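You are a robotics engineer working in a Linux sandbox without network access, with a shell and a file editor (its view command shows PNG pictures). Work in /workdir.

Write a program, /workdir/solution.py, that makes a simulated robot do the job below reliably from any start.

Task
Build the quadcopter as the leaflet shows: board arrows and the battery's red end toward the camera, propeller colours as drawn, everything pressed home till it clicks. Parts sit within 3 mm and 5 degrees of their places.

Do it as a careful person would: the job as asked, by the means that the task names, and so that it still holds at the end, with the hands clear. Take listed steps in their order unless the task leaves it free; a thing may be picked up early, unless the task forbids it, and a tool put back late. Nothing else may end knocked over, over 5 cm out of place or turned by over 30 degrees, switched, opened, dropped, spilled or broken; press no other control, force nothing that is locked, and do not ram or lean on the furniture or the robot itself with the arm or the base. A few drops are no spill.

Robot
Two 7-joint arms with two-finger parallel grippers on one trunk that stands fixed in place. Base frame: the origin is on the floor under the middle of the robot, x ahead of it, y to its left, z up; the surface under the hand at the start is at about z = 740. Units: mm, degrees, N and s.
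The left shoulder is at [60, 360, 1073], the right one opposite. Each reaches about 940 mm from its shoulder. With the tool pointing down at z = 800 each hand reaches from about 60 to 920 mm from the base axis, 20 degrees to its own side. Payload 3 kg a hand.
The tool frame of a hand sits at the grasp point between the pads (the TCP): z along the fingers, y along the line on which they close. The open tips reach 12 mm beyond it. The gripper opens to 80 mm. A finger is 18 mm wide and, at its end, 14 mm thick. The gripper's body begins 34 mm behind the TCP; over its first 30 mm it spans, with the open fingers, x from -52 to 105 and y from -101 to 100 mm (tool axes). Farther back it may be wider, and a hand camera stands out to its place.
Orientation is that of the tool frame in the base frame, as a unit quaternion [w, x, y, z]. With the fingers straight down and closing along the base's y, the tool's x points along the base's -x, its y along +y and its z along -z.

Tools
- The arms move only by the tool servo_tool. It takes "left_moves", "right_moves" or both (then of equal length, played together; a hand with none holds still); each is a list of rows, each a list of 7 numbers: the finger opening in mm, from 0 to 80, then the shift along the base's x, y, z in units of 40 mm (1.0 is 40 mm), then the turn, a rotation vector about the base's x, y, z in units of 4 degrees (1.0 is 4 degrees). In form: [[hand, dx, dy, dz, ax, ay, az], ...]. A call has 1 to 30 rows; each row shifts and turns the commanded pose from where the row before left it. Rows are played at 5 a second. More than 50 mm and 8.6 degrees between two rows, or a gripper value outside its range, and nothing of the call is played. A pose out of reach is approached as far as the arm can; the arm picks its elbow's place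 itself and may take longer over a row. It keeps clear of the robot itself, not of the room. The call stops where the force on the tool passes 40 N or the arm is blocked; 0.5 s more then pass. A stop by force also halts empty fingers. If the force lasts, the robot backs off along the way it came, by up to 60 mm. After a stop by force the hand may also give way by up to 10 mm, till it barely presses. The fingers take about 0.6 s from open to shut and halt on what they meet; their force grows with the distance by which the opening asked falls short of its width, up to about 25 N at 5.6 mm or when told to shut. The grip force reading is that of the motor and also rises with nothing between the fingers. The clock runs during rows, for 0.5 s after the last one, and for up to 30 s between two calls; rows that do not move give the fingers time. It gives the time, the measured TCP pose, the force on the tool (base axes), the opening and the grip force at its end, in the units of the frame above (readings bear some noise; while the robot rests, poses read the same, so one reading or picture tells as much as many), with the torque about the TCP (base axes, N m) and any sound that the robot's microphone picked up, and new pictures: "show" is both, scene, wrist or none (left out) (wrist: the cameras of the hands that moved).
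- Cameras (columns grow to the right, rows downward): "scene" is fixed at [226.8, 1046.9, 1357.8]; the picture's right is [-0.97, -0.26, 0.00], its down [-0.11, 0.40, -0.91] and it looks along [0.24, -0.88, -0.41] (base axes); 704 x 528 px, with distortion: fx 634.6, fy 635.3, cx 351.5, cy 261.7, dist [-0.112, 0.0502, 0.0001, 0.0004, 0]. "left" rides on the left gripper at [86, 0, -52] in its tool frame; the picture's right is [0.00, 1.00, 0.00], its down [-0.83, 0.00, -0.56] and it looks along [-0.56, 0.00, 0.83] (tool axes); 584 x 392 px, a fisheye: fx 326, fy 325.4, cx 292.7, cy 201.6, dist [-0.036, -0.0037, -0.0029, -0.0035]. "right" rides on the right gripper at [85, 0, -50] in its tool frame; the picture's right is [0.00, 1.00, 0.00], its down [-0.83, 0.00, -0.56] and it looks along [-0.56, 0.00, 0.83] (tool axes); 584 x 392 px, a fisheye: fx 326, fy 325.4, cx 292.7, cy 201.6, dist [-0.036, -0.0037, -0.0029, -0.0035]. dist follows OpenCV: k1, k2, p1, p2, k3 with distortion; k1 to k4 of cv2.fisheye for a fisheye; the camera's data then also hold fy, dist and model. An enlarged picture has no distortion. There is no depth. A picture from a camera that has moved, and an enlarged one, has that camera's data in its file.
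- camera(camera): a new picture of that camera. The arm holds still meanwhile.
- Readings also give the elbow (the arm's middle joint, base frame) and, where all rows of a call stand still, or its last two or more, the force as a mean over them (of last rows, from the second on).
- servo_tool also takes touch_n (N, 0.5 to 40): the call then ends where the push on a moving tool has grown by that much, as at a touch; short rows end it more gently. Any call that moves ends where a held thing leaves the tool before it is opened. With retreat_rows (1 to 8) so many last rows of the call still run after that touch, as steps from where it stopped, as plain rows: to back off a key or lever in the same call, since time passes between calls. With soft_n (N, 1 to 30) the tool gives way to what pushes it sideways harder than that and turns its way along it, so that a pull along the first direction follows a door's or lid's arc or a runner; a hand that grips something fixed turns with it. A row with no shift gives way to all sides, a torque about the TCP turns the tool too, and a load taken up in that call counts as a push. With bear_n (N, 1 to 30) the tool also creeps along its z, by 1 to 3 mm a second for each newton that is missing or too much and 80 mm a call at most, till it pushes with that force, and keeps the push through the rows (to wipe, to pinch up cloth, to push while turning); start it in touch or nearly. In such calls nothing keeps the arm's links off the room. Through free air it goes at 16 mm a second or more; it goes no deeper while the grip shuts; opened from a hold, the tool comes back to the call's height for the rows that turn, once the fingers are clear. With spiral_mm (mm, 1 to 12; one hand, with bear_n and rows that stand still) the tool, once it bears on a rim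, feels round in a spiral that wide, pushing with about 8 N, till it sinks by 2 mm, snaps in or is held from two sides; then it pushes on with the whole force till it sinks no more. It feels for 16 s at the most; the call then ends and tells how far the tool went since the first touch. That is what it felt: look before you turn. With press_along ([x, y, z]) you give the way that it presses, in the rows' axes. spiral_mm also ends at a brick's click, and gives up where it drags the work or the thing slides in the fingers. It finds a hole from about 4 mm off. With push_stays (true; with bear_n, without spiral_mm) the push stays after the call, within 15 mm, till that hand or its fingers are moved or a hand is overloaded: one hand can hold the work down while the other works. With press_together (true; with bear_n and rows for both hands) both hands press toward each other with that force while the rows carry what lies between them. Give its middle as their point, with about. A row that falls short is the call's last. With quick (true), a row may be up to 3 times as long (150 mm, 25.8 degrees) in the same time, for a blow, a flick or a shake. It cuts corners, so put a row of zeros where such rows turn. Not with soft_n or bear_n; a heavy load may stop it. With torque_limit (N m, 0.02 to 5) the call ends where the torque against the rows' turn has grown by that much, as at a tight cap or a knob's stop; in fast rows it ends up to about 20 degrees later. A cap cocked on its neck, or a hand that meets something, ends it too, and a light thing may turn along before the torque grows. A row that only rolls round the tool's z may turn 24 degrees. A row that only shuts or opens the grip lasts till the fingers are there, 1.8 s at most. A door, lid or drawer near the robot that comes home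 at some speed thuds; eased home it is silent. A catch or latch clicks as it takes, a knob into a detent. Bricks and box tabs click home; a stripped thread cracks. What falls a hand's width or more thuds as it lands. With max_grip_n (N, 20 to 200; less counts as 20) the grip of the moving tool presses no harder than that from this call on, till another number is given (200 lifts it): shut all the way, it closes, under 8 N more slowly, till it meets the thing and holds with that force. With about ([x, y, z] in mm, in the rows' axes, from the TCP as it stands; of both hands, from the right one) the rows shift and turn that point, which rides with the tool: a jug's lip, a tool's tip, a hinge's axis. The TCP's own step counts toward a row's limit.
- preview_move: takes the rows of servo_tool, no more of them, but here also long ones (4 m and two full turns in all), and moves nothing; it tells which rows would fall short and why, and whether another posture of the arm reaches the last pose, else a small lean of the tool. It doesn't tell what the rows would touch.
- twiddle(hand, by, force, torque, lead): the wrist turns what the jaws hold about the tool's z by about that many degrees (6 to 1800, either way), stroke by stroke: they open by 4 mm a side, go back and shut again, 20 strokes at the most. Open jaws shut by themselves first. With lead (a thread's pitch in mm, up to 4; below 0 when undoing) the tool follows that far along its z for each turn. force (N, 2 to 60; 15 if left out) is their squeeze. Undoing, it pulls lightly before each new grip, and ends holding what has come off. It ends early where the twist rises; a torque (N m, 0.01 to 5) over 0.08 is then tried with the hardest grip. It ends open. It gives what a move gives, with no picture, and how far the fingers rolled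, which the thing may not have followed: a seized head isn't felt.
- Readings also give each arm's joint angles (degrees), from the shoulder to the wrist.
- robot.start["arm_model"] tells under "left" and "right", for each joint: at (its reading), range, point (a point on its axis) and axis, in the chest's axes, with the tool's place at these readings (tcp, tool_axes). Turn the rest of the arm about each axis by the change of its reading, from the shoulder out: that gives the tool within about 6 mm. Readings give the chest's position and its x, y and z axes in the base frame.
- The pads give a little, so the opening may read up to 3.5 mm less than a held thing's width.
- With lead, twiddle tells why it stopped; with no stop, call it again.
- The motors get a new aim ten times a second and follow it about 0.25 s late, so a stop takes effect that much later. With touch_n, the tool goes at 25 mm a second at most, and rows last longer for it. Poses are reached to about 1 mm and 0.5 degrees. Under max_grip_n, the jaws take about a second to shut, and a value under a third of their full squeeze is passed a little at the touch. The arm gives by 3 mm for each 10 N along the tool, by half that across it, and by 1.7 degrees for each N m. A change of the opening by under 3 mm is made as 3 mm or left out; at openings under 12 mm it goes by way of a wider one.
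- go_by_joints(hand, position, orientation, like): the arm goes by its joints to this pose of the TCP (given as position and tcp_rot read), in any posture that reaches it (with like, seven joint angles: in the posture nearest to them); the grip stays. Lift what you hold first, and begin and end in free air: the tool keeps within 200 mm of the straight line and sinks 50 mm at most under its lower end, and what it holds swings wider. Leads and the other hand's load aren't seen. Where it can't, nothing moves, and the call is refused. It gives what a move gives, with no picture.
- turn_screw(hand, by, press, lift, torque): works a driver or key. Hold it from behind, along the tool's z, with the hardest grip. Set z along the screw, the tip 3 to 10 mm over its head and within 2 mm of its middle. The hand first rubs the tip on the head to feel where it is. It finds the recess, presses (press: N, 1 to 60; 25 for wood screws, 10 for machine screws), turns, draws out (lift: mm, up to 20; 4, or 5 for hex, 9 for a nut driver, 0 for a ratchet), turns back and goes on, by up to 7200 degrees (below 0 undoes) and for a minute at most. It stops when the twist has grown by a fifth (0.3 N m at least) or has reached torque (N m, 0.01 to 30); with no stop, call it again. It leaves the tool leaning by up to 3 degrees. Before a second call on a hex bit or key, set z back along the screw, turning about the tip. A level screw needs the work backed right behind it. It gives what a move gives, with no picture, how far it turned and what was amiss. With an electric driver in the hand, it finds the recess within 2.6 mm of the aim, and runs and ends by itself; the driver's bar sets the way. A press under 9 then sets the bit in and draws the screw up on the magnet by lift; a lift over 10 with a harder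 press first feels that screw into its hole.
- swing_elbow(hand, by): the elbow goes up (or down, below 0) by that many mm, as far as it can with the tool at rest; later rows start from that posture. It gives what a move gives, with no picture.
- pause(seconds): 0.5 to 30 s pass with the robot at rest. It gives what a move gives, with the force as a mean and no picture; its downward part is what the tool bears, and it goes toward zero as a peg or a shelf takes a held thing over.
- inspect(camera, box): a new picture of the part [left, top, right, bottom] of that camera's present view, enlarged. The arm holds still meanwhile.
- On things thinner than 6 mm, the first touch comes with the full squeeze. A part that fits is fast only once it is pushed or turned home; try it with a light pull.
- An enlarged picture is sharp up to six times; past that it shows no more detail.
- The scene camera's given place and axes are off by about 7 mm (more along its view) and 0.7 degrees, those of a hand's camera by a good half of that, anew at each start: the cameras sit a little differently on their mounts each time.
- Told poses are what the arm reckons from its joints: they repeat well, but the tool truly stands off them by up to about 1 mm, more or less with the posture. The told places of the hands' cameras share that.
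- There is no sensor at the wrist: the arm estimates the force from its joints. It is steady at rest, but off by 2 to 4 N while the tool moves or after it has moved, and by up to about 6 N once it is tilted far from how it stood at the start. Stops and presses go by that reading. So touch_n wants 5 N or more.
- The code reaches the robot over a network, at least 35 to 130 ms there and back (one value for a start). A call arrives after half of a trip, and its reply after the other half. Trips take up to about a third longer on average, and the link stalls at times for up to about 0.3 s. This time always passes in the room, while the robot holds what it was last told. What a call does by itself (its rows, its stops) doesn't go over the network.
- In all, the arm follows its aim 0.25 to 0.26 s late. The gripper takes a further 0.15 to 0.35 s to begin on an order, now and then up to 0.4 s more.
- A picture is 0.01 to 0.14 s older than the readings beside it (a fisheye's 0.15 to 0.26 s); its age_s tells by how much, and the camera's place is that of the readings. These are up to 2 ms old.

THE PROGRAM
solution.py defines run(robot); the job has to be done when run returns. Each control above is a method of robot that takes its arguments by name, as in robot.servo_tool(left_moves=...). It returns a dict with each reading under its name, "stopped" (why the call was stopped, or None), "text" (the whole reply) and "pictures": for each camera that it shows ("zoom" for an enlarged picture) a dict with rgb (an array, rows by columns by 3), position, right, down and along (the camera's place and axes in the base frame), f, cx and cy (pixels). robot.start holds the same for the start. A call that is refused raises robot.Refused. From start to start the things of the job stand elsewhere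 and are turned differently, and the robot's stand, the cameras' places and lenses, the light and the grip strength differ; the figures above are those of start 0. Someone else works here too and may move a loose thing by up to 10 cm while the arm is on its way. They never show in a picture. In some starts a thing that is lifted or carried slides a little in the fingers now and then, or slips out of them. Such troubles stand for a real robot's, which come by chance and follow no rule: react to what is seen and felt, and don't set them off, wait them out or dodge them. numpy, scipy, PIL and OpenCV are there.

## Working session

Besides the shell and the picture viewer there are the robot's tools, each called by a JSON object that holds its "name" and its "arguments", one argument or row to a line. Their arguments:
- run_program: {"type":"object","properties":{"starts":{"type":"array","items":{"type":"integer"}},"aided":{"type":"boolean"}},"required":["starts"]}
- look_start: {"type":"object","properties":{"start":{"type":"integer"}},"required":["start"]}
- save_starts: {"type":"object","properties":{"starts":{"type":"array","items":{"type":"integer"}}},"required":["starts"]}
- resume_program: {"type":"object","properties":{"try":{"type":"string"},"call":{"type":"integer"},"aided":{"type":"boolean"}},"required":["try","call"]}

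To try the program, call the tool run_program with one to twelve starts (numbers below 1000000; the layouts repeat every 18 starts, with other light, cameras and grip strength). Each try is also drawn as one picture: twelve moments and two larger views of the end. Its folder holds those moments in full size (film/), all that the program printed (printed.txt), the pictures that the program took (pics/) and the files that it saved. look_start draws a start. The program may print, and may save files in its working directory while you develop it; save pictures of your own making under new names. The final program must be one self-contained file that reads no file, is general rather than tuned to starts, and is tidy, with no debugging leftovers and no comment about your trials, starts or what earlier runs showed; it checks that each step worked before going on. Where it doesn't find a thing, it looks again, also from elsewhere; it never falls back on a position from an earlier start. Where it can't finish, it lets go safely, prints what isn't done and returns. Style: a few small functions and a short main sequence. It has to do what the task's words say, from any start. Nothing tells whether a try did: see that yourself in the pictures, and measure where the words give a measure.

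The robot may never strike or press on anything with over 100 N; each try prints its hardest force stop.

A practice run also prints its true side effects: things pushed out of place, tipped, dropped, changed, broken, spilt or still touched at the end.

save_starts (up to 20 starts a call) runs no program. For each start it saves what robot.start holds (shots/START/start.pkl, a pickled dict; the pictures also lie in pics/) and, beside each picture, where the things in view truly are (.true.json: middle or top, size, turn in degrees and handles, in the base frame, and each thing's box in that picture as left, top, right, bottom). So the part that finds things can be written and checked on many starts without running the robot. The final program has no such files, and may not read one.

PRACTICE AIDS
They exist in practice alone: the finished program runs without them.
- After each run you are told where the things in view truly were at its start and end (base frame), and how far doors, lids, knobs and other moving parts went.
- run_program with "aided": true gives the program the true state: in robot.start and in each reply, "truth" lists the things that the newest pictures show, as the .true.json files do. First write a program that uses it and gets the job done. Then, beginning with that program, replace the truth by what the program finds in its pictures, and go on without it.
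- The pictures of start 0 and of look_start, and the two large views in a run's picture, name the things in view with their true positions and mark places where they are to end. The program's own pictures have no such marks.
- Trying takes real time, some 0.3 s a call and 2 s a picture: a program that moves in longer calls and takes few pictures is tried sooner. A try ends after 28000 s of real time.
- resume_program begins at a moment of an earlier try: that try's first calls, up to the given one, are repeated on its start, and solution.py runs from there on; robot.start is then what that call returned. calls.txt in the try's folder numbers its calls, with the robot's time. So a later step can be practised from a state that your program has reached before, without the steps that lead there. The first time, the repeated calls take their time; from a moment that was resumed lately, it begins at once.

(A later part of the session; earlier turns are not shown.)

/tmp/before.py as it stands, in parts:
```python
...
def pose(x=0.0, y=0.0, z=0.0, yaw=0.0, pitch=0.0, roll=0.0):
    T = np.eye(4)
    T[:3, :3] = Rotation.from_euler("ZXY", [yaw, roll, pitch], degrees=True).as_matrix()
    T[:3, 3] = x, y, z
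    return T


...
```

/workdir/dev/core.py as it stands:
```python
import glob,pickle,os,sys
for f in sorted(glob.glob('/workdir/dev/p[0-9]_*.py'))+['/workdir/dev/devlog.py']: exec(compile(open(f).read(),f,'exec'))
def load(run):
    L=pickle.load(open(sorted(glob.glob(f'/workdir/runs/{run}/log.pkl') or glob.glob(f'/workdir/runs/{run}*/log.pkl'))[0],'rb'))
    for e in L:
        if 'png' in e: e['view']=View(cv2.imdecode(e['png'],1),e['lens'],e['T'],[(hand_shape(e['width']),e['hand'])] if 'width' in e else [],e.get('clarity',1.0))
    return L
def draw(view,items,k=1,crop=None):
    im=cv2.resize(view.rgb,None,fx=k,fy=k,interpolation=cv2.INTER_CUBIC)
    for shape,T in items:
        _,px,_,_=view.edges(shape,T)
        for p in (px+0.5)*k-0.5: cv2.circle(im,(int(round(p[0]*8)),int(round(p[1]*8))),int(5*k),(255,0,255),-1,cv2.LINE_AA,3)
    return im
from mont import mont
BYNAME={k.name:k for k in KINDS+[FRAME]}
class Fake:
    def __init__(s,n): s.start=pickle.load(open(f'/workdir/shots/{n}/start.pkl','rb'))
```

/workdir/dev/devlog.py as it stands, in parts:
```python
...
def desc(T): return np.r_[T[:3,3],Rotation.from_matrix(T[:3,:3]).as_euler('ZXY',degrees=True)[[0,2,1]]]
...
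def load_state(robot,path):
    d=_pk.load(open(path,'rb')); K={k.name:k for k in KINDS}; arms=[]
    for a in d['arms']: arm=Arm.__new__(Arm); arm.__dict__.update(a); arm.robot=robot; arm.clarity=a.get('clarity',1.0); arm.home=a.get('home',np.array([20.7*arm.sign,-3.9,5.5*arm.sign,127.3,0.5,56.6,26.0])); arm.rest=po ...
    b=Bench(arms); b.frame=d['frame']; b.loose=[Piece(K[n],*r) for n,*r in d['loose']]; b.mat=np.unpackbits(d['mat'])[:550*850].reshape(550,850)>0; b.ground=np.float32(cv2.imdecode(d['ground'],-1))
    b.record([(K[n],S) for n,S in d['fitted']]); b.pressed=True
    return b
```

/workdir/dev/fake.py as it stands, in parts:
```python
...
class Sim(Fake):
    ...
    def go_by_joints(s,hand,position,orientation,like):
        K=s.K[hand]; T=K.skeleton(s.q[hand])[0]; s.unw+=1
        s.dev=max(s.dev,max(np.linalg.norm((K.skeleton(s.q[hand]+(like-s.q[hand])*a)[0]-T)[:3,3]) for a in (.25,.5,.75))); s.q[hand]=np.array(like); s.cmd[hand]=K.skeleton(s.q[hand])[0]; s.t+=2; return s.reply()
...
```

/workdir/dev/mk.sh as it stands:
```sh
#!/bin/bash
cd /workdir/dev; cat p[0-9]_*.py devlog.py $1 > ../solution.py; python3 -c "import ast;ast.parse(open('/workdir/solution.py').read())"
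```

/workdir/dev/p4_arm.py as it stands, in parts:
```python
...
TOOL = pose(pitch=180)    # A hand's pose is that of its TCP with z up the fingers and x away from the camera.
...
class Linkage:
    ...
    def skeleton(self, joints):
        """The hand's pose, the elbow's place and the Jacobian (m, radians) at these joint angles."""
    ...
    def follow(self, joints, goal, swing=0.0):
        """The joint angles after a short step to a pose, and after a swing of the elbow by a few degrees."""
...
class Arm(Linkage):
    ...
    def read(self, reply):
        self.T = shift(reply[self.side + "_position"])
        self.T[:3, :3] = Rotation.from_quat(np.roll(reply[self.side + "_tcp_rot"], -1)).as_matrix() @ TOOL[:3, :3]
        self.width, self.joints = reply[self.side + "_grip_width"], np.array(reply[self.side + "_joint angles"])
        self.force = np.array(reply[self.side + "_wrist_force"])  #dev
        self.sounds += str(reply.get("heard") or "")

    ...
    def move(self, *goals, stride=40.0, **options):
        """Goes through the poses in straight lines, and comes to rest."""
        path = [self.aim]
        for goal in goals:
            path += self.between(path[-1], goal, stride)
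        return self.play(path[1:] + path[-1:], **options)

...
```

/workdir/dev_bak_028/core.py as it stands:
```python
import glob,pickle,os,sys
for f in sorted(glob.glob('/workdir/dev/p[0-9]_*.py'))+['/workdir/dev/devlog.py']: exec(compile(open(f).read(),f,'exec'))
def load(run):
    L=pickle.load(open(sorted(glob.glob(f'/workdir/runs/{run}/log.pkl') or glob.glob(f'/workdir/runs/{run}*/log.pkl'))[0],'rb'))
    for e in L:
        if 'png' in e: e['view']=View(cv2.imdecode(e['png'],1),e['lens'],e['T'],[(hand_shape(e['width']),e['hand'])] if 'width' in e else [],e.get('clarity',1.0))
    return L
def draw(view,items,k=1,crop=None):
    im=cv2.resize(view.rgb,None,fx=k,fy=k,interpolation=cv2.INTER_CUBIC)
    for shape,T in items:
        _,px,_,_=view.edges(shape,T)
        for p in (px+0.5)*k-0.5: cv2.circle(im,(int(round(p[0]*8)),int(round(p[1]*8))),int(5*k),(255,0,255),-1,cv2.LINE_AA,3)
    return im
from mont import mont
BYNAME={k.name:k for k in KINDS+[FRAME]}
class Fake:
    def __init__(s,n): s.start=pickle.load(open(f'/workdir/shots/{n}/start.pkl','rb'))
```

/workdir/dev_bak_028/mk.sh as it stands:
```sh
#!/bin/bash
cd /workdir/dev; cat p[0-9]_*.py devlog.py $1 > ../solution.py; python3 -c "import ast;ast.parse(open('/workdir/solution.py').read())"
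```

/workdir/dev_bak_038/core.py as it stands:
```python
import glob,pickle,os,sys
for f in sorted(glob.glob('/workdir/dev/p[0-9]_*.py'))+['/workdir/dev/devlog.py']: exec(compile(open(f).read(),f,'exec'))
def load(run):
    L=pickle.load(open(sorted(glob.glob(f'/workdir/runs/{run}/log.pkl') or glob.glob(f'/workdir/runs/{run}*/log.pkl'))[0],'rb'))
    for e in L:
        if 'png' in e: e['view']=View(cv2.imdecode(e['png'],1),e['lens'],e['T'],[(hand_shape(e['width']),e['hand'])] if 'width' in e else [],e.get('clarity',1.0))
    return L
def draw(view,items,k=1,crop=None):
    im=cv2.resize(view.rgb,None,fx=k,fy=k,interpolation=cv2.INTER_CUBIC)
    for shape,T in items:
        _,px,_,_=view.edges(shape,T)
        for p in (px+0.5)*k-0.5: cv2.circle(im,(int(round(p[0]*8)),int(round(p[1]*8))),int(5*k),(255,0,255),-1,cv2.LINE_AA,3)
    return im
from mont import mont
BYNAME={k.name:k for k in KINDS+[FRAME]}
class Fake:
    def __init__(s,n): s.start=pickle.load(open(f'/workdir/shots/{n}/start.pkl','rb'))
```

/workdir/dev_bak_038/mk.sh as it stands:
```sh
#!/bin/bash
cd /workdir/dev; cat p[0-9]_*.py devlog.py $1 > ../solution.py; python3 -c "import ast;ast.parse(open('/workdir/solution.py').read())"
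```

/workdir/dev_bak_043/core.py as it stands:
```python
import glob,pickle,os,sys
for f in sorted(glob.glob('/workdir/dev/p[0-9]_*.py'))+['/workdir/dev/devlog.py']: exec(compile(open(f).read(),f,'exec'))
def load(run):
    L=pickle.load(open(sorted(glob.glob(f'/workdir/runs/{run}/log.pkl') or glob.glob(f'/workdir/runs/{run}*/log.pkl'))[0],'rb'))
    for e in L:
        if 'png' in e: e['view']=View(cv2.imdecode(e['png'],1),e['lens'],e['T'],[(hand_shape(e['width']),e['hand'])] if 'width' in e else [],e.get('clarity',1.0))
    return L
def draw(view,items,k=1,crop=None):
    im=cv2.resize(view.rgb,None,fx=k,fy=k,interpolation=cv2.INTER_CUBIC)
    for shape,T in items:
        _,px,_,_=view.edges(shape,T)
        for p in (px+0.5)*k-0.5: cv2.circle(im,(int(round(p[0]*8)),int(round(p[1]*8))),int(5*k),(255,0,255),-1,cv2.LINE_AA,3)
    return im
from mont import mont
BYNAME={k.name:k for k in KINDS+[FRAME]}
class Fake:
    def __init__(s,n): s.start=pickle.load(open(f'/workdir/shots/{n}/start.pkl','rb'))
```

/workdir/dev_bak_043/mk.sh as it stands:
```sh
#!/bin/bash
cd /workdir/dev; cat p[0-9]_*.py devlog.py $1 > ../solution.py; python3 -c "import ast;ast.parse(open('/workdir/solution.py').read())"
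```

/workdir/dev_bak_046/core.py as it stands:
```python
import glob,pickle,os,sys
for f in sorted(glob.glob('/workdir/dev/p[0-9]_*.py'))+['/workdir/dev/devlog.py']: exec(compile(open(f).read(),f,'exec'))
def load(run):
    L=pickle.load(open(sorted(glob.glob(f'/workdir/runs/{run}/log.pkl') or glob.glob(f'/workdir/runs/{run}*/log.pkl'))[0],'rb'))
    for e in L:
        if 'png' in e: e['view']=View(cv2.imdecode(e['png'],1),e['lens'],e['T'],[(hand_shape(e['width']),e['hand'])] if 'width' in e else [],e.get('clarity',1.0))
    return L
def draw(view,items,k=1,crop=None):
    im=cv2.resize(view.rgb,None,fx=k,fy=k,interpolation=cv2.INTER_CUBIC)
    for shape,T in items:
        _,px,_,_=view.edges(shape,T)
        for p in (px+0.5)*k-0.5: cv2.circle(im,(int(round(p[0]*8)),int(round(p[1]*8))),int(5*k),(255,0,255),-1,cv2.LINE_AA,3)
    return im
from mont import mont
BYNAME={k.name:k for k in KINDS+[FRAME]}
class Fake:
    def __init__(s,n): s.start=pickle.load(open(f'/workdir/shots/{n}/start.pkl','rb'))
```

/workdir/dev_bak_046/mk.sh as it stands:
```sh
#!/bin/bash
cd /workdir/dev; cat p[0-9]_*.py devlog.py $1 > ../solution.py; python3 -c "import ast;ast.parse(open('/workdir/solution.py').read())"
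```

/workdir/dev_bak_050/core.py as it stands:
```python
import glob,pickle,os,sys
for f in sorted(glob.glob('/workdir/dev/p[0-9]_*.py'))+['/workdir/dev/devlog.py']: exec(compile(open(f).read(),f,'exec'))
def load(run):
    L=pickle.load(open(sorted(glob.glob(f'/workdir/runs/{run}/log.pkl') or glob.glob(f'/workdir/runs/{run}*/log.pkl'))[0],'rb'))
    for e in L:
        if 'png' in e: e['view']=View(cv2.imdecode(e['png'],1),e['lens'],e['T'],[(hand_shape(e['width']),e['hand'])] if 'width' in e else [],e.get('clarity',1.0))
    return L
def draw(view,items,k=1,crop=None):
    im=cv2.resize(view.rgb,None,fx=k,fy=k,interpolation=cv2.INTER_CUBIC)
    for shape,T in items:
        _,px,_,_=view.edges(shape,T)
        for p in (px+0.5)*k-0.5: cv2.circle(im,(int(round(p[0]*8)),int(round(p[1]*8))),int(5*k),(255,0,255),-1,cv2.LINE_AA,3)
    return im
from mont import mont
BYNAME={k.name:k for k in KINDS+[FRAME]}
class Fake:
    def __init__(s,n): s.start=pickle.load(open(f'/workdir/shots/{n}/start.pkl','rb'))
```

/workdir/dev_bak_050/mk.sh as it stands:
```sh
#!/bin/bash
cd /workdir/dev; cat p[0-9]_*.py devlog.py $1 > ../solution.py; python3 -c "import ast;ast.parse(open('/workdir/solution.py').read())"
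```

```bash
cd /workdir/dev; sed -n 405,416p ../runs/052_start2014/calls.txt; cat > e15.py <<'E'


def run(robot):
    b=load_state(robot,'/workdir/runs/052_start2014/state_385.pkl'); arm=b.arms[0]; arm.read(robot.start); arm.aim=arm.T; arm.opening=0
    print(desc(arm.T),arm.joints,arm.width)
    def go(T,like):
        position, turn = T[:3, 3].tolist(), np.roll(Rotation.from_matrix((T @ TOOL)[:3, :3]).as_quat(), 1).tolist()
        try:
            r=robot.go_by_joints(hand='left',position=position,orientation=turn,**({} if like is None else dict(like=list(map(float,like)))))
            arm.read(r); arm.aim=arm.T; print('OK',desc(T),like,'->',desc(arm.T),arm.joints,arm.width,r['stopped']); return True
        except robot.Refused as e: print('refused',desc(T),like is not None,str(e)[:400]); return False
    arm.move(pose(z=35)@arm.aim,stride=8); print(desc(arm.T),arm.joints)
    for T,like in [(pose(500,200,960),arm.home),(pose(500,200,1100),arm.home),(pose(*arm.T[:2,3],1000),arm.home),(pose(500,200,960,-90),arm.home),(pose(500,200,1100,-90),arm.home),(pose(500,200,960),None),(pose(*arm.T[:2,3],1000,-75),None),(arm.T,arm.home)]:
        if go(T,like) and arm.joints[5]>0 and abs(arm.joints[4])<100: break
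E
./mk.sh e15.py
```

```text
405 613.3 s go_by_joints
406 614.9 s servo_tool
407 615.8 s go_by_joints
408 616.6 s servo_tool
409 617.5 s go_by_joints
410 619.1 s servo_tool
411 621.0 s servo_tool
412 622.0 s servo_tool
413 623.0 s swing_elbow
414 624.4 s servo_tool
415 625.2 s servo_tool
416 626.2 s servo_tool
```

{"name": "resume_program", "arguments": {
  "try": "052_start2014",
  "call": 410
}}

```text
start 2014: the program ran to its end; ended at 622 s after 9 calls; force stops 0; side effects: quad aerial is still touched; picture: runs/053_start2014/film.png
truly, at the start (base frame, mm): quadcopter frame middle [682.0, 68.0, 760.0], turned -80.0 degrees; green motor board middle [757.0, -278.0, 745.0], turned 124.0 degrees; purple flight board middle [434.0, 178.0, 745.0], turned 102.0 degrees; black camera middle [498.0, 1.0, 751.0], turned -141.0 degrees; yellow flight battery middle [702.0, 372.0, 750.0], turned 63.0 degrees; red canopy middle [457.0, -183.0, 755.0], turned 122.0 degrees; white aerial middle [497.0, 137.0, 747.0], turned 3.0 degrees; quadcopter motor middle [455.0, 240.0, 754.0], turned 30.0 degrees; quadcopter motor middle [565.0, 263.0, 754.0], turned 157.0 degrees; quadcopter motor middle [539.0, 192.0, 754.0], turned -177.0 degrees; quadcopter motor middle [436.0, 25.0, 754.0], turned 157.0 degrees; orange propeller middle [611.0, -140.0, 768.0], turned -80.0 degrees; orange propeller middle [492.0, 377.0, 768.0], turned -99.0 degrees; blue propeller middle [665.0, -134.0, 768.0], turned -81.0 degrees; blue propeller middle [547.0, 373.0, 768.0], turned -96.0 degrees; long peg board middle [547.0, 373.0, 755.0], turned -94.0 degrees
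truly, at the end (base frame, mm): quadcopter frame middle [680.0, 65.0, 760.0], turned -80.0 degrees; green motor board middle [686.0, 32.0, 761.0], turned -80.0 degrees; purple flight board middle [686.0, 32.0, 771.0], turned -80.0 degrees; black camera middle [695.0, -19.0, 767.0], turned -80.0 degrees; yellow flight battery middle [674.0, 100.0, 767.0], turned -80.0 degrees; red canopy middle [686.0, 32.0, 772.0], turned -80.0 degrees; white aerial middle [642.0, 157.0, 846.0], turned 121.0 degrees; quadcopter motor middle [774.0, 1.0, 771.0], turned 153.0 degrees; quadcopter motor middle [587.0, 121.0, 771.0], turned 157.0 degrees; quadcopter motor middle [749.0, 149.0, 771.0], turned -119.0 degrees; quadcopter motor middle [613.0, -27.0, 771.0], turned 149.0 degrees; orange propeller middle [611.0, -140.0, 768.0], turned -80.0 degrees; orange propeller middle [492.0, 377.0, 768.0], turned -99.0 degrees; blue propeller middle [665.0, -134.0, 768.0], turned -81.0 degrees; blue propeller middle [547.0, 373.0, 768.0], turned -96.0 degrees; long peg board middle [547.0, 373.0, 755.0], turned -94.0 degrees
[644.   158.   841.3  -73.71 -47.59   0.46] [ -28.    63.    43.6   84.4 -163.3  -32.8   84.9] 16.7
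    l {} d  miss [-1.05 -2.33 -0.6 ] F [-2.6 -0.9 -1. ] w 16.7 []
[641.7  157.6  875.1  -73.3  -47.67   0.98] [ -28.8   58.    44.    87.3 -161.   -33.2   85.6]
refused [500. 200. 960.  -0.   0.   0.] True it found no way there; nothing moved
refused [ 500.  200. 1100.   -0.    0.    0.] True it found no way there; nothing moved
refused [ 641.7  157.6 1000.    -0.     0.     0. ] True it found no way there; nothing moved
refused [500. 200. 960. -90.   0.   0.] True it found no way there; nothing moved
refused [ 500.  200. 1100.  -90.    0.    0.] True it found no way there; nothing moved
refused [500. 200. 960.  -0.   0.   0.] False it found no way there; nothing moved
refused [ 641.7  157.6 1000.   -75.     0.     0. ] False it found no way there; nothing moved
refused [641.7  157.6  875.1  -73.3  -47.67   0.98] True it found no way there; nothing moved
```

```bash
cd /workdir/dev; cat > h2.py <<'E'
from core import *
b=load_state(None,'/workdir/runs/052_start2014/state_385.pkl'); arm=b.arms[0]
q0=np.array([-28.8,58,44,87.3,-161,-33.2,85.6]); q=q0
for s in np.linspace(0,1,61):
    want=q0+(arm.home-q0)*s; T=arm.skeleton(want)[0]; q=arm.follow(q,T)
    if round(s*60)%5==0: print(round(s,2),desc(T).round(),want.round(),q.round(),arm.skeleton(q)[1].round())
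E
python3 h2.py
```

```text
0.0 [642. 158. 876. -73. -48.   1.] [ -29.   58.   44.   87. -161.  -33.   86.] [ -29.   58.   44.   87. -161.  -33.   86.] [ 350.  454. 1190.]
0.08 [662. 146. 896. -67. -49.   5.] [ -27.   53.   40.   91. -148.  -26.   78.] [ -30.   55.   46.   90. -159.  -25.   87.] [ 343.  453. 1207.]
0.17 [685. 146. 913. -60. -49.   9.] [ -26.   47.   37.   96. -134.  -20.   70.] [ -29.   50.   45.   92. -157.  -18.   91.] [ 334.  443. 1230.]
0.25 [709. 159. 928. -52. -47.  13.] [ -24.   42.   33.  100. -121.  -13.   62.] [ -24.   44.   38.   93. -154.  -13.   96.] [ 323.  420. 1256.]
0.33 [729. 185. 941. -44. -44.  17.] [ -22.   37.   30.  104. -107.   -6.   54.] [ -12.   37.   23.   93. -150.  -11.  103.] [ 311.  381. 1281.]
0.42 [741. 223. 952. -36. -41.  20.] [-21.  32.  26. 108. -94.   1.  46.] [   9.   33.   -4.   91. -146.  -14.  112.] [ 299.  329. 1294.]
0.5 [744. 268. 964. -29. -36.  23.] [-19.  26.  22. 112. -80.   8.  38.] [  30.   36.  -33.   88. -142.  -21.  119.] [ 293.  278. 1287.]
0.58 [734. 316. 974. -22. -30.  24.] [-18.  21.  19. 116. -67.  14.  31.] [  43.   46.  -58.   87. -130.  -32.  119.] [ 295.  235. 1263.]
0.67 [710. 362. 982. -17. -24.  24.] [-16.  16.  15. 120. -54.  21.  23.] [  48.   56.  -75.   86. -123.  -33.  119.] [ 303.  209. 1230.]
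0.75 [675. 400. 988. -12. -17.  22.] [-14.  10.  12. 125. -40.  28.  15.] [  48.   63.  -85.   86. -123.  -33.  119.] [ 311.  203. 1211.]
0.83 [631. 427. 991.  -7. -11.  17.] [-13.   5.   8. 129. -27.  35.   7.] [  48.   65.  -91.   86. -125.  -33.  119.] [ 312.  204. 1210.]
0.92 [583. 438. 993.  -3.  -5.  10.] [-11.  -0.   4. 133. -13.  42.  -1.] [  48.   62.  -93.   89. -129.  -33.  119.] [ 306.  208. 1224.]
1.0 [537. 433. 994.   0.   0.   0.] [-10.  -5.   1. 137.   0.  48.  -9.] [  49.   57.  -94.   92. -133.  -33.  119.] [ 293.  217. 1252.]
```

```bash
cd /workdir/dev; cat > e15.py <<'E'


def run(robot):
    b=load_state(robot,'/workdir/runs/052_start2014/state_385.pkl'); arm=b.arms[0]; arm.read(robot.start); arm.aim=arm.T; arm.opening=0
    print(desc(arm.T),arm.joints,arm.width)
    def go(T,like):
        position, turn = T[:3, 3].tolist(), np.roll(Rotation.from_matrix((T @ TOOL)[:3, :3]).as_quat(), 1).tolist()
        try:
            r=robot.go_by_joints(hand='left',position=position,orientation=turn,**({} if like is None else dict(like=list(map(float,like)))))
            arm.read(r); arm.aim=arm.T; print('OK',desc(T),like,'->',desc(arm.T),arm.joints,arm.width,r['stopped']); return True
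        except robot.Refused as e: print('refused',desc(T),like is not None,str(e)[:400]); return False
    arm.move(pose(z=35)@arm.aim,stride=8); print(desc(arm.T),arm.joints)
    for k in range(5):
        T=arm.skeleton(arm.joints+0.1*(arm.home-arm.joints))[0]; arm.move(T,stride=10); print('step',desc(T),desc(arm.T),arm.joints)
        if go(pose(500,200,960),arm.home) or go(pose(*arm.T[:2,3],1000),arm.home): break
E
./mk.sh e15.py
```

```text
(no output)
```

{"name": "resume_program", "arguments": {
  "try": "052_start2014",
  "call": 410
}}

```text
start 2014: the program ran to its end; ended at 629 s after 16 calls; force stops 0; side effects: quad aerial is still touched; picture: runs/054_start2014/film.png
truly, at the start (base frame, mm): quadcopter frame middle [682.0, 68.0, 760.0], turned -80.0 degrees; green motor board middle [757.0, -278.0, 745.0], turned 124.0 degrees; purple flight board middle [434.0, 178.0, 745.0], turned 102.0 degrees; black camera middle [498.0, 1.0, 751.0], turned -141.0 degrees; yellow flight battery middle [702.0, 372.0, 750.0], turned 63.0 degrees; red canopy middle [457.0, -183.0, 755.0], turned 122.0 degrees; white aerial middle [497.0, 137.0, 747.0], turned 3.0 degrees; quadcopter motor middle [455.0, 240.0, 754.0], turned 30.0 degrees; quadcopter motor middle [565.0, 263.0, 754.0], turned 157.0 degrees; quadcopter motor middle [539.0, 192.0, 754.0], turned -177.0 degrees; quadcopter motor middle [436.0, 25.0, 754.0], turned 157.0 degrees; orange propeller middle [611.0, -140.0, 768.0], turned -80.0 degrees; orange propeller middle [492.0, 377.0, 768.0], turned -99.0 degrees; blue propeller middle [665.0, -134.0, 768.0], turned -81.0 degrees; blue propeller middle [547.0, 373.0, 768.0], turned -96.0 degrees; long peg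 board middle [547.0, 373.0, 755.0], turned -94.0 degrees
truly, at the end (base frame, mm): quadcopter frame middle [680.0, 65.0, 760.0], turned -80.0 degrees; purple flight board middle [686.0, 32.0, 771.0], turned -80.0 degrees; black camera middle [695.0, -19.0, 767.0], turned -80.0 degrees; yellow flight battery middle [674.0, 100.0, 767.0], turned -80.0 degrees; red canopy middle [686.0, 32.0, 772.0], turned -80.0 degrees; white aerial middle [744.0, 183.0, 938.0], turned 159.0 degrees; quadcopter motor middle [774.0, 1.0, 771.0], turned 153.0 degrees; quadcopter motor middle [587.0, 121.0, 771.0], turned 157.0 degrees; quadcopter motor middle [749.0, 149.0, 771.0], turned -119.0 degrees; quadcopter motor middle [613.0, -27.0, 771.0], turned 149.0 degrees; orange propeller middle [611.0, -140.0, 768.0], turned -80.0 degrees; orange propeller middle [492.0, 377.0, 768.0], turned -99.0 degrees; blue propeller middle [665.0, -134.0, 768.0], turned -81.0 degrees; blue propeller middle [547.0, 373.0, 768.0], turned -96.0 degrees; leaflet middle [913.0, 71.0, 873.0], turned -89.0 degrees; long peg board middle [547.0, 373.0, 755.0], turned -94.0 degrees
[644.   158.   841.3  -73.71 -47.59   0.46] [ -28.    63.    43.6   84.4 -163.3  -32.8   84.9] 16.7
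    l {} d  miss [-1.05 -2.33 -0.6 ] F [-2.6 -0.9 -1. ] w 16.7 []
[641.7  157.6  875.1  -73.3  -47.67   0.98] [ -28.8   58.    44.    87.3 -161.   -33.2   85.6]
step [666.63 144.59 899.41 -65.72 -48.99   5.58] [667.7  145.3  900.1  -65.76 -48.84   5.41] [ -29.    54.    45.1   90.1 -157.4  -24.6   87. ]
refused [500. 200. 960.  -0.   0.   0.] True it found no way there; nothing moved
refused [ 667.7  145.3 1000.    -0.     0.     0. ] True it found no way there; nothing moved
step [687.56 139.96 918.35 -58.68 -49.21   9.14] [688.3  139.9  918.9  -58.96 -48.96   9.03] [ -26.7   48.5   41.3   93.3 -146.5  -17.9   82.3]
refused [500. 200. 960.  -0.   0.   0.] True it found no way there; nothing moved
refused [ 688.3  139.9 1000.    -0.     0.     0. ] True it found no way there; nothing moved
step [707.51 146.64 933.62 -51.8  -48.31  12.65] [707.9  146.4  933.9  -51.63 -48.52  12.57] [ -24.5   43.6   38.6   95.2 -143.3  -11.6   85.2]
refused [500. 200. 960.  -0.   0.   0.] True it found no way there; nothing moved
refused [ 707.9  146.4 1000.    -0.     0.     0. ] True it found no way there; nothing moved
step [723.58 158.33 948.68 -44.89 -47.83  15.92] [723.3  158.   948.5  -44.81 -47.77  15.89] [ -19.4   38.    31.9   96.7 -138.7   -7.4   87.9]
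refused [500. 200. 960.  -0.   0.   0.] True it found no way there; nothing moved
refused [ 723.3  158.  1000.    -0.     0.     0. ] True it found no way there; nothing moved
step [737.3  175.81 965.38 -38.07 -47.56  18.96] [737.8  176.1  965.8  -38.14 -47.5   19.  ] [ -14.3   32.9   24.4   99.1 -129.2   -3.6   84.7]
refused [500. 200. 960.  -0.   0.   0.] True it found no way there; nothing moved
refused [ 737.8  176.1 1000.    -0.     0.     0. ] True it found no way there; nothing moved
```

```bash
cd /workdir/dev; grep -l UNTWINE ../runs/*/trace.txt; grep -h -A2 UNTWINE ../runs/0[0-4]*/trace.txt | cut -c1-200 | head; cat > e15.py <<'E'


def run(robot):
    b=load_state(robot,'/workdir/runs/052_start2014/state_385.pkl'); arm=b.arms[0]; arm.read(robot.start); arm.aim=arm.T; arm.opening=0
    print(desc(arm.T),arm.joints,arm.width)
    def go(T,like):
        position, turn = T[:3, 3].tolist(), np.roll(Rotation.from_matrix((T @ TOOL)[:3, :3]).as_quat(), 1).tolist()
        try:
            r=robot.go_by_joints(hand='left',position=position,orientation=turn,**({} if like is None else dict(like=list(map(float,like)))))
            arm.read(r); arm.aim=arm.T; print('OK',desc(T).round(),like.round(),'->',arm.joints,arm.width,r['stopped']); return True
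        except robot.Refused as e: print('refused',desc(T).round(),like.round(),str(e)[:400]); return False
    arm.move(pose(z=35)@arm.aim,stride=8); print(desc(arm.T),arm.joints)
    for k in range(8):
        for s in (1,0.6,0.35,0.2,0.1):
            q=arm.joints+s*(arm.home-arm.joints)
            if go(arm.skeleton(q)[0],q): break
        else: break
        if s==1: break
E
./mk.sh e15.py
```

```text
../runs/029_start45/trace.txt
../runs/030_start45/trace.txt
../runs/033_start52/trace.txt
../runs/036_start37/trace.txt
../runs/036_start43/trace.txt
../runs/036_start44/trace.txt
../runs/038_start1009/trace.txt
../runs/038_start1017/trace.txt
../runs/038_start1018/trace.txt
../runs/038_start1024/trace.txt
../runs/040_start1081/trace.txt
../runs/040_start1084/trace.txt
../runs/040_start1095/trace.txt
../runs/040_start1097/trace.txt
../runs/045_start1105/trace.txt
../runs/045_start1114/trace.txt
../runs/046_start1102/trace.txt
../runs/046_start1110/trace.txt
../runs/047_start1118/trace.txt
../runs/047_start1131/trace.txt
../runs/052_start2014/trace.txt
../runs/052_start2018/trace.txt
[731  1314s] UNTWINE left [384.66 240.28 945.87 -20.01   7.94  -0.08] [ 145.5   33.5 -122.2  156.5   33.4   56.8  -25.6]
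[733  1321s] swing left [ 20.7  -3.9   5.5 127.3   0.5  56.6  26. ] [ 21.7  -4.1  -1.7 141.5  -0.3  42.6  20.3] [ 0.3 -0.1 -0.2]
[736  1329s]    piece orange propeller 0.89 [-1.28  0.47 -0.01 -0.04 -0.06  0.03]
--
[739  1350s] UNTWINE right [379.5  148.7  866.8  149.8   84.97   0.01] [107.5  55.4 -36.   98.6 -49.8  77.8 -42. ]
[741  1355s] swing right [-20.7  -3.9  -5.5 127.3   0.5  56.6  26. ] [  2.2  -4.4  17.9 141.6   1.9  42.7  18.6] [-0.8  0.2  0. ]
[743  1360s]    load orange propeller 0.74 [ 1.4  -1.3  -0.1  -1.24  0.87  0.97]
--
[786  1467s] UNTWINE left [ 422.1   167.3   774.1  -106.44  -26.9     0.84] [ 143.4  -33.5 -128.6  152.8   10.8    7.1 -107.2]
[788  1472s] swing left [ 20.7  -3.9   5.5 127.3   0.5  56.6  26. ] [ 18.1  -4.2   1.9 141.7   0.1  42.2  19.6] [-0.1  0.4  0.1]
```

{"name": "resume_program", "arguments": {
  "try": "052_start2014",
  "call": 410
}}

```text
start 2014: the program ran to its end; ended at 627 s after 5 calls; force stops 0; side effects: quad aerial is still touched; picture: runs/055_start2014/film.png
truly, at the start (base frame, mm): quadcopter frame middle [682.0, 68.0, 760.0], turned -80.0 degrees; green motor board middle [757.0, -278.0, 745.0], turned 124.0 degrees; purple flight board middle [434.0, 178.0, 745.0], turned 102.0 degrees; black camera middle [498.0, 1.0, 751.0], turned -141.0 degrees; yellow flight battery middle [702.0, 372.0, 750.0], turned 63.0 degrees; red canopy middle [457.0, -183.0, 755.0], turned 122.0 degrees; white aerial middle [497.0, 137.0, 747.0], turned 3.0 degrees; quadcopter motor middle [455.0, 240.0, 754.0], turned 30.0 degrees; quadcopter motor middle [565.0, 263.0, 754.0], turned 157.0 degrees; quadcopter motor middle [539.0, 192.0, 754.0], turned -177.0 degrees; quadcopter motor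 middle [436.0, 25.0, 754.0], turned 157.0 degrees; orange propeller middle [611.0, -140.0, 768.0], turned -80.0 degrees; orange propeller middle [492.0, 377.0, 768.0], turned -99.0 degrees; blue propeller middle [665.0, -134.0, 768.0], turned -81.0 degrees; blue propeller middle [547.0, 373.0, 768.0], turned -96.0 degrees; long peg board middle [547.0, 373.0, 755.0], turned -94.0 degrees
truly, at the end (base frame, mm): quadcopter frame middle [680.0, 65.0, 760.0], turned -80.0 degrees; purple flight board middle [686.0, 32.0, 771.0], turned -80.0 degrees; black camera middle [695.0, -19.0, 767.0], turned -80.0 degrees; yellow flight battery middle [674.0, 100.0, 767.0], turned -80.0 degrees; red canopy middle [686.0, 32.0, 772.0], turned -80.0 degrees; white aerial middle [516.0, 433.0, 974.0], turned -154.0 degrees; quadcopter motor middle [774.0, 1.0, 771.0], turned 153.0 degrees; quadcopter motor middle [587.0, 121.0, 771.0], turned 157.0 degrees; quadcopter motor middle [749.0, 149.0, 771.0], turned -119.0 degrees; quadcopter motor middle [613.0, -27.0, 771.0], turned 149.0 degrees; orange propeller middle [611.0, -140.0, 768.0], turned -80.0 degrees; orange propeller middle [492.0, 377.0, 768.0], turned -99.0 degrees; blue propeller middle [665.0, -134.0, 768.0], turned -81.0 degrees; blue propeller middle [547.0, 373.0, 768.0], turned -96.0 degrees; long peg board middle [547.0, 373.0, 755.0], turned -94.0 degrees; blue receiver box middle [549.0, 521.0, 748.0], turned 8.0 degrees
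[644.   158.   841.3  -73.71 -47.59   0.46] [ -28.    63.    43.6   84.4 -163.3  -32.8   84.9] 16.7
    l {} d  miss [-1.05 -2.33 -0.6 ] F [-2.6 -0.9 -1. ] w 16.7 []
[641.7  157.6  875.1  -73.3  -47.67   0.98] [ -28.8   58.    44.    87.3 -161.   -33.2   85.6]
refused [537. 433. 994.   0.   0.   0.] [-10.  -5.   1. 137.   0.  48.  -9.] it found no way there; nothing moved
refused [730. 325. 975. -21. -29.  24.] [-17.  20.  18. 117. -64.  16.  29.] it found no way there; nothing moved
OK [732. 192. 943. -43. -44.  17.] [ -22.   36.   29.  105. -105.   -5.   53.] -> [ -22.9   36.1   29.9  104.9 -104.5   -4.1   52. ] 16.7 None
OK [537. 433. 994.   0.   0.   0.] [-10.  -5.   1. 137.   0.  48.  -9.] -> [-16.3  -5.4   7.6 137.1   0.8  48.1  -9.3] 16.7 None
```

```bash
cd /workdir/dev; for f in ../runs/04[0567]_*/trace.txt ../runs/052_start201[28]/trace.txt; do grep -E "==|UNTWINE|UNSAFE" $f | grep -B1 -E "UNTWINE|UNSAFE" | sed -E 's/([0-9])\.[0-9]*/\1/g; s/  +/ /g; s/\[ /[/g' | cut -c1-150 | sed "s|^|$(echo $f | cut -d/ -f3 | cut -c10-) |" | grep -v -- "--$"; done | head -70
```

```text
1081 [371 592s] == aerial 113 left [502 -57 756 175 40 0 ] [668 70 822 -84 -45 0]
1081 [380 614s] UNTWINE left [501 -56 773 175 40 -0 ] [53 37 -10 115 -100 19 -41]
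1084 [203 352s] == canopy 16 left [480 -94 759 -5 0 -0] [629 95 775 -89 -0 -0]
1084 [211 372s] UNTWINE left [480 -95 776 -5 -0 -0] [-93 -49 138 107 48 42 12]
1095 [383 638s] == aerial 113 left [502 -117 756 173 40 -0] [659 123 821 -58 -45 -0]
1095 [391 654s] UNTWINE left [501 -117 773 173 40 -0 ] [17 47 34 109 -106 44 -56]
1097 [696 1407s] == blue propeller 42 right [762 -251 779 80 21 -0] [552 144 792 -9 21 -0]
1097 [873 2085s] UNTWINE right [579 -125 1085 -0 12 -0] [-96 -24 109 100 25 84 6]
1097 [910 2229s] == drag blue propeller 28 right [673 -108 769 64 0 0 ] [612 -143 769 64 0 0 ]
1097 [929 2330s] UNTWINE left [428 379 1129 -0 -0 0 ] [-134 45 141 141 -27 78 22]
1097 [1071 2818s] == drag blue propeller 26 left [664 -115 769 -85 0 0 ] [597 -134 769 -85 0 0 ]
1097 [1157 3077s] UNTWINE left [430 379 1130 0 0 0] [-133 44 140 140 -27 79 22]
1097 [1229 3279s] == blue propeller 43 right [611 -130 753 53 0 -0] [551 141 790 90 -0 0]
1097 [1402 3751s] UNTWINE right [578 -124 1085 -0 11 0] [-96 -24 108 100 25 84 6]
1097 [1505 4051s] UNTWINE left [430 379 1129 -0 0 0] [-131 46 139 140 -28 79 23]
1097 [1550 4179s] UNTWINE right [578 -124 1085 -0 12 0] [-95 -25 107 100 26 84 5]
1097 [1682 4566s] UNTWINE right [578 -126 1084 -0 11 0] [-96 -23 109 101 24 83 7]
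1097 [2385 6650s] UNTWINE right [578 -125 1085 0 12 -0] [-95 -25 108 100 26 84 5]
1097 [2715 7613s] UNTWINE left [430 380 1129 -0 -0 -0] [-131 46 139 140 -28 79 23]
1097 [2802 7883s] UNTWINE left [430 379 1129 -0 0 0] [-131 46 139 140 -28 79 23]
1097 [3428 9689s] UNTWINE right [409 -125 1084 -0 24 0] [-80 23 115 125 -5 85 42]
1097 [3747 10636s] UNTWINE right [507 99 901 -29 -5 0] [-82 -45 121 105 42 53 51]
1105 [377 589s] == aerial 114 right [385 -137 756 152 40 -0] [693 87 821 83 -45 0]
1105 [387 611s] UNTWINE right [387 -136 773 153 39 -0] [-1 25 41 149 -102 52 -21]
1114 [360 507s] == aerial 135 left [487 163 756 -70 -27 -0] [665 145 821 -80 58 0]
1114 [369 524s] UNTWINE left [486 163 772 -70 -27 -0] [-30 38 46 148 10 -10 -74]
1102 [216 315s] == canopy 16 left [481 -94 759 -5 0 -0] [632 89 775 -89 -0 0]
1102 [226 336s] UNTWINE left [480 -94 778 -5 -0 0 ] [-90 -52 134 106 52 45 10]
1110 [312 557s] == motor 2 left [797 157 759 -12 0 0] [699 113 777 -70 -0 0]
1110 [313 564s] UNTWINE left [430 379 1130 -0 -0 -0] [-135 45 141 141 -26 78 21]
1118 [374 562s] == aerial 123 left [503 -141 756 162 40 0] [652 144 821 -71 -46 -0]
1118 [381 573s] UNTWINE left [501 -141 773 162 39 0] [28 45 21 105 -107 29 -59]
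1131 [389 587s] == aerial 114 left [502 -116 756 173 40 -0] [658 131 821 -77 -45 -0]
1131 [397 604s] UNTWINE left [502 -115 774 173 39 0] [19 46 32 109 -105 41 -56]
2018 [359 545s] == aerial 123 left [503 -141 756 162 40 0] [650 147 821 -70 -45 -0]
2018 [366 556s] UNTWINE left [502 -141 774 162 39 0] [28 45 20 105 -106 29 -60]
```

```bash
cd /workdir/dev; cat fake.py | head -60; python3 - <<'E'
from ed import sub
import inspect; print(inspect.getsource(sub))
E
```

```text
from core import *
import time
class Sim(Fake):
    class Refused(Exception): pass
    def __init__(s,n):
        super().__init__(n); s.K={k:Linkage(s.start,k) for k in ('left','right')}; s.q={k:np.array(s.start[k+'_joint angles']) for k in s.K}
        s.cmd={k:s.K[k].skeleton(s.q[k])[0] for k in s.K}; s.w={k:80. for k in s.K}; s.t=0; s.out={k:0 for k in s.K}; s.err=0; s.unw=0; s.dev=0; s.calls=0; s.bench=None; s.minc=99
    def reply(s):
        r=dict(stopped=None,text='',clock=s.t,heard='snap'); s.calls+=1
        for k in s.K:
            T=s.K[k].skeleton(s.q[k])[0]; r[k+'_position']=T[:3,3]; r[k+'_tcp_rot']=np.roll(Rotation.from_matrix((T@TOOL)[:3,:3]).as_quat(),1); r[k+'_grip_width']=s.w[k]; r[k+'_joint angles']=s.q[k]; r[k+'_wrist_force']=[0,0,0]
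        return r
    def servo_tool(s,**k):
        side='left' if 'left_moves' in k else 'right'; K=s.K[side]
        for row in k[side+'_moves']:
            assert np.linalg.norm(row[1:4])*40<=50 and np.linalg.norm(row[4:])*4<=8.6,row
            s.w[side]=row[0] if row[0]>0 else s.hold
            for i in range(2):
                C=twist([0,0,0,*np.radians(np.array(row[4:])*2)])@s.cmd[side]; C[:3,3]=s.cmd[side][:3,3]+np.array(row[1:4])*20; s.cmd[side]=C; s.q[side]=K.follow(s.q[side],C)
            T,e,_=K.skeleton(s.q[side]); s.out[side]=max(s.out[side],K.sign*e[1]); er=np.linalg.norm((T-C)[:3,3]); s.err=max(s.err,er); s.t+=0.2
        s.t+=0.7; return s.reply()
    def go_by_joints(s,hand,position,orientation,like):
        K=s.K[hand]; T=K.skeleton(s.q[hand])[0]; s.unw+=1
        s.dev=max(s.dev,max(np.linalg.norm((K.skeleton(s.q[hand]+(like-s.q[hand])*a)[0]-T)[:3,3]) for a in (.25,.5,.75))); s.q[hand]=np.array(like); s.cmd[hand]=K.skeleton(s.q[hand])[0]; s.t+=2; return s.reply()
import core
V='-v' in sys.argv
for n in ('see_frame','see_piece','see_load','sits'): setattr(core,n,lambda *a:True)
core.tell=lambda *a:None
if not V: core.trace=lambda *a:None
take0=core.take
def take(b,g): r.hold=g.width-1; take0(b,g)
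core.take=take
for n in [int(a) for a in sys.argv[1:] if a!='-v']:
    r=Sim(n); b=Bench([Arm(r,'left'),Arm(r,'right')]); from_truth(b,shot_truth(n)); t0=time.time(); msg=''
    b.arms[0].room=560; b.arms[1].room=415
    for a in b.arms: park(b,a)
    for step in STEPS:
        try:
            for i in range(12):
                if step: step=advance(b,step)
        except Astray as e: msg+=str(e)+'; '
        except ValueError as e: msg+='unseen '+step[0][0].name+'; '
    print(n,f'cpu {time.time()-t0:.0f} sim {r.t:.0f} calls {r.calls} out',{k:round(v) for k,v in r.out.items()},'err',round(r.err,1),'unwinds',r.unw,'dev',round(r.dev),msg,flush=True)
def sub(f,*pairs):
    s=open(f).read()
    for a,b in pairs:
        assert s.count(a)==1,(f,a,s.count(a))
        s=s.replace(a,b)
    open(f,'w').write(s)
```

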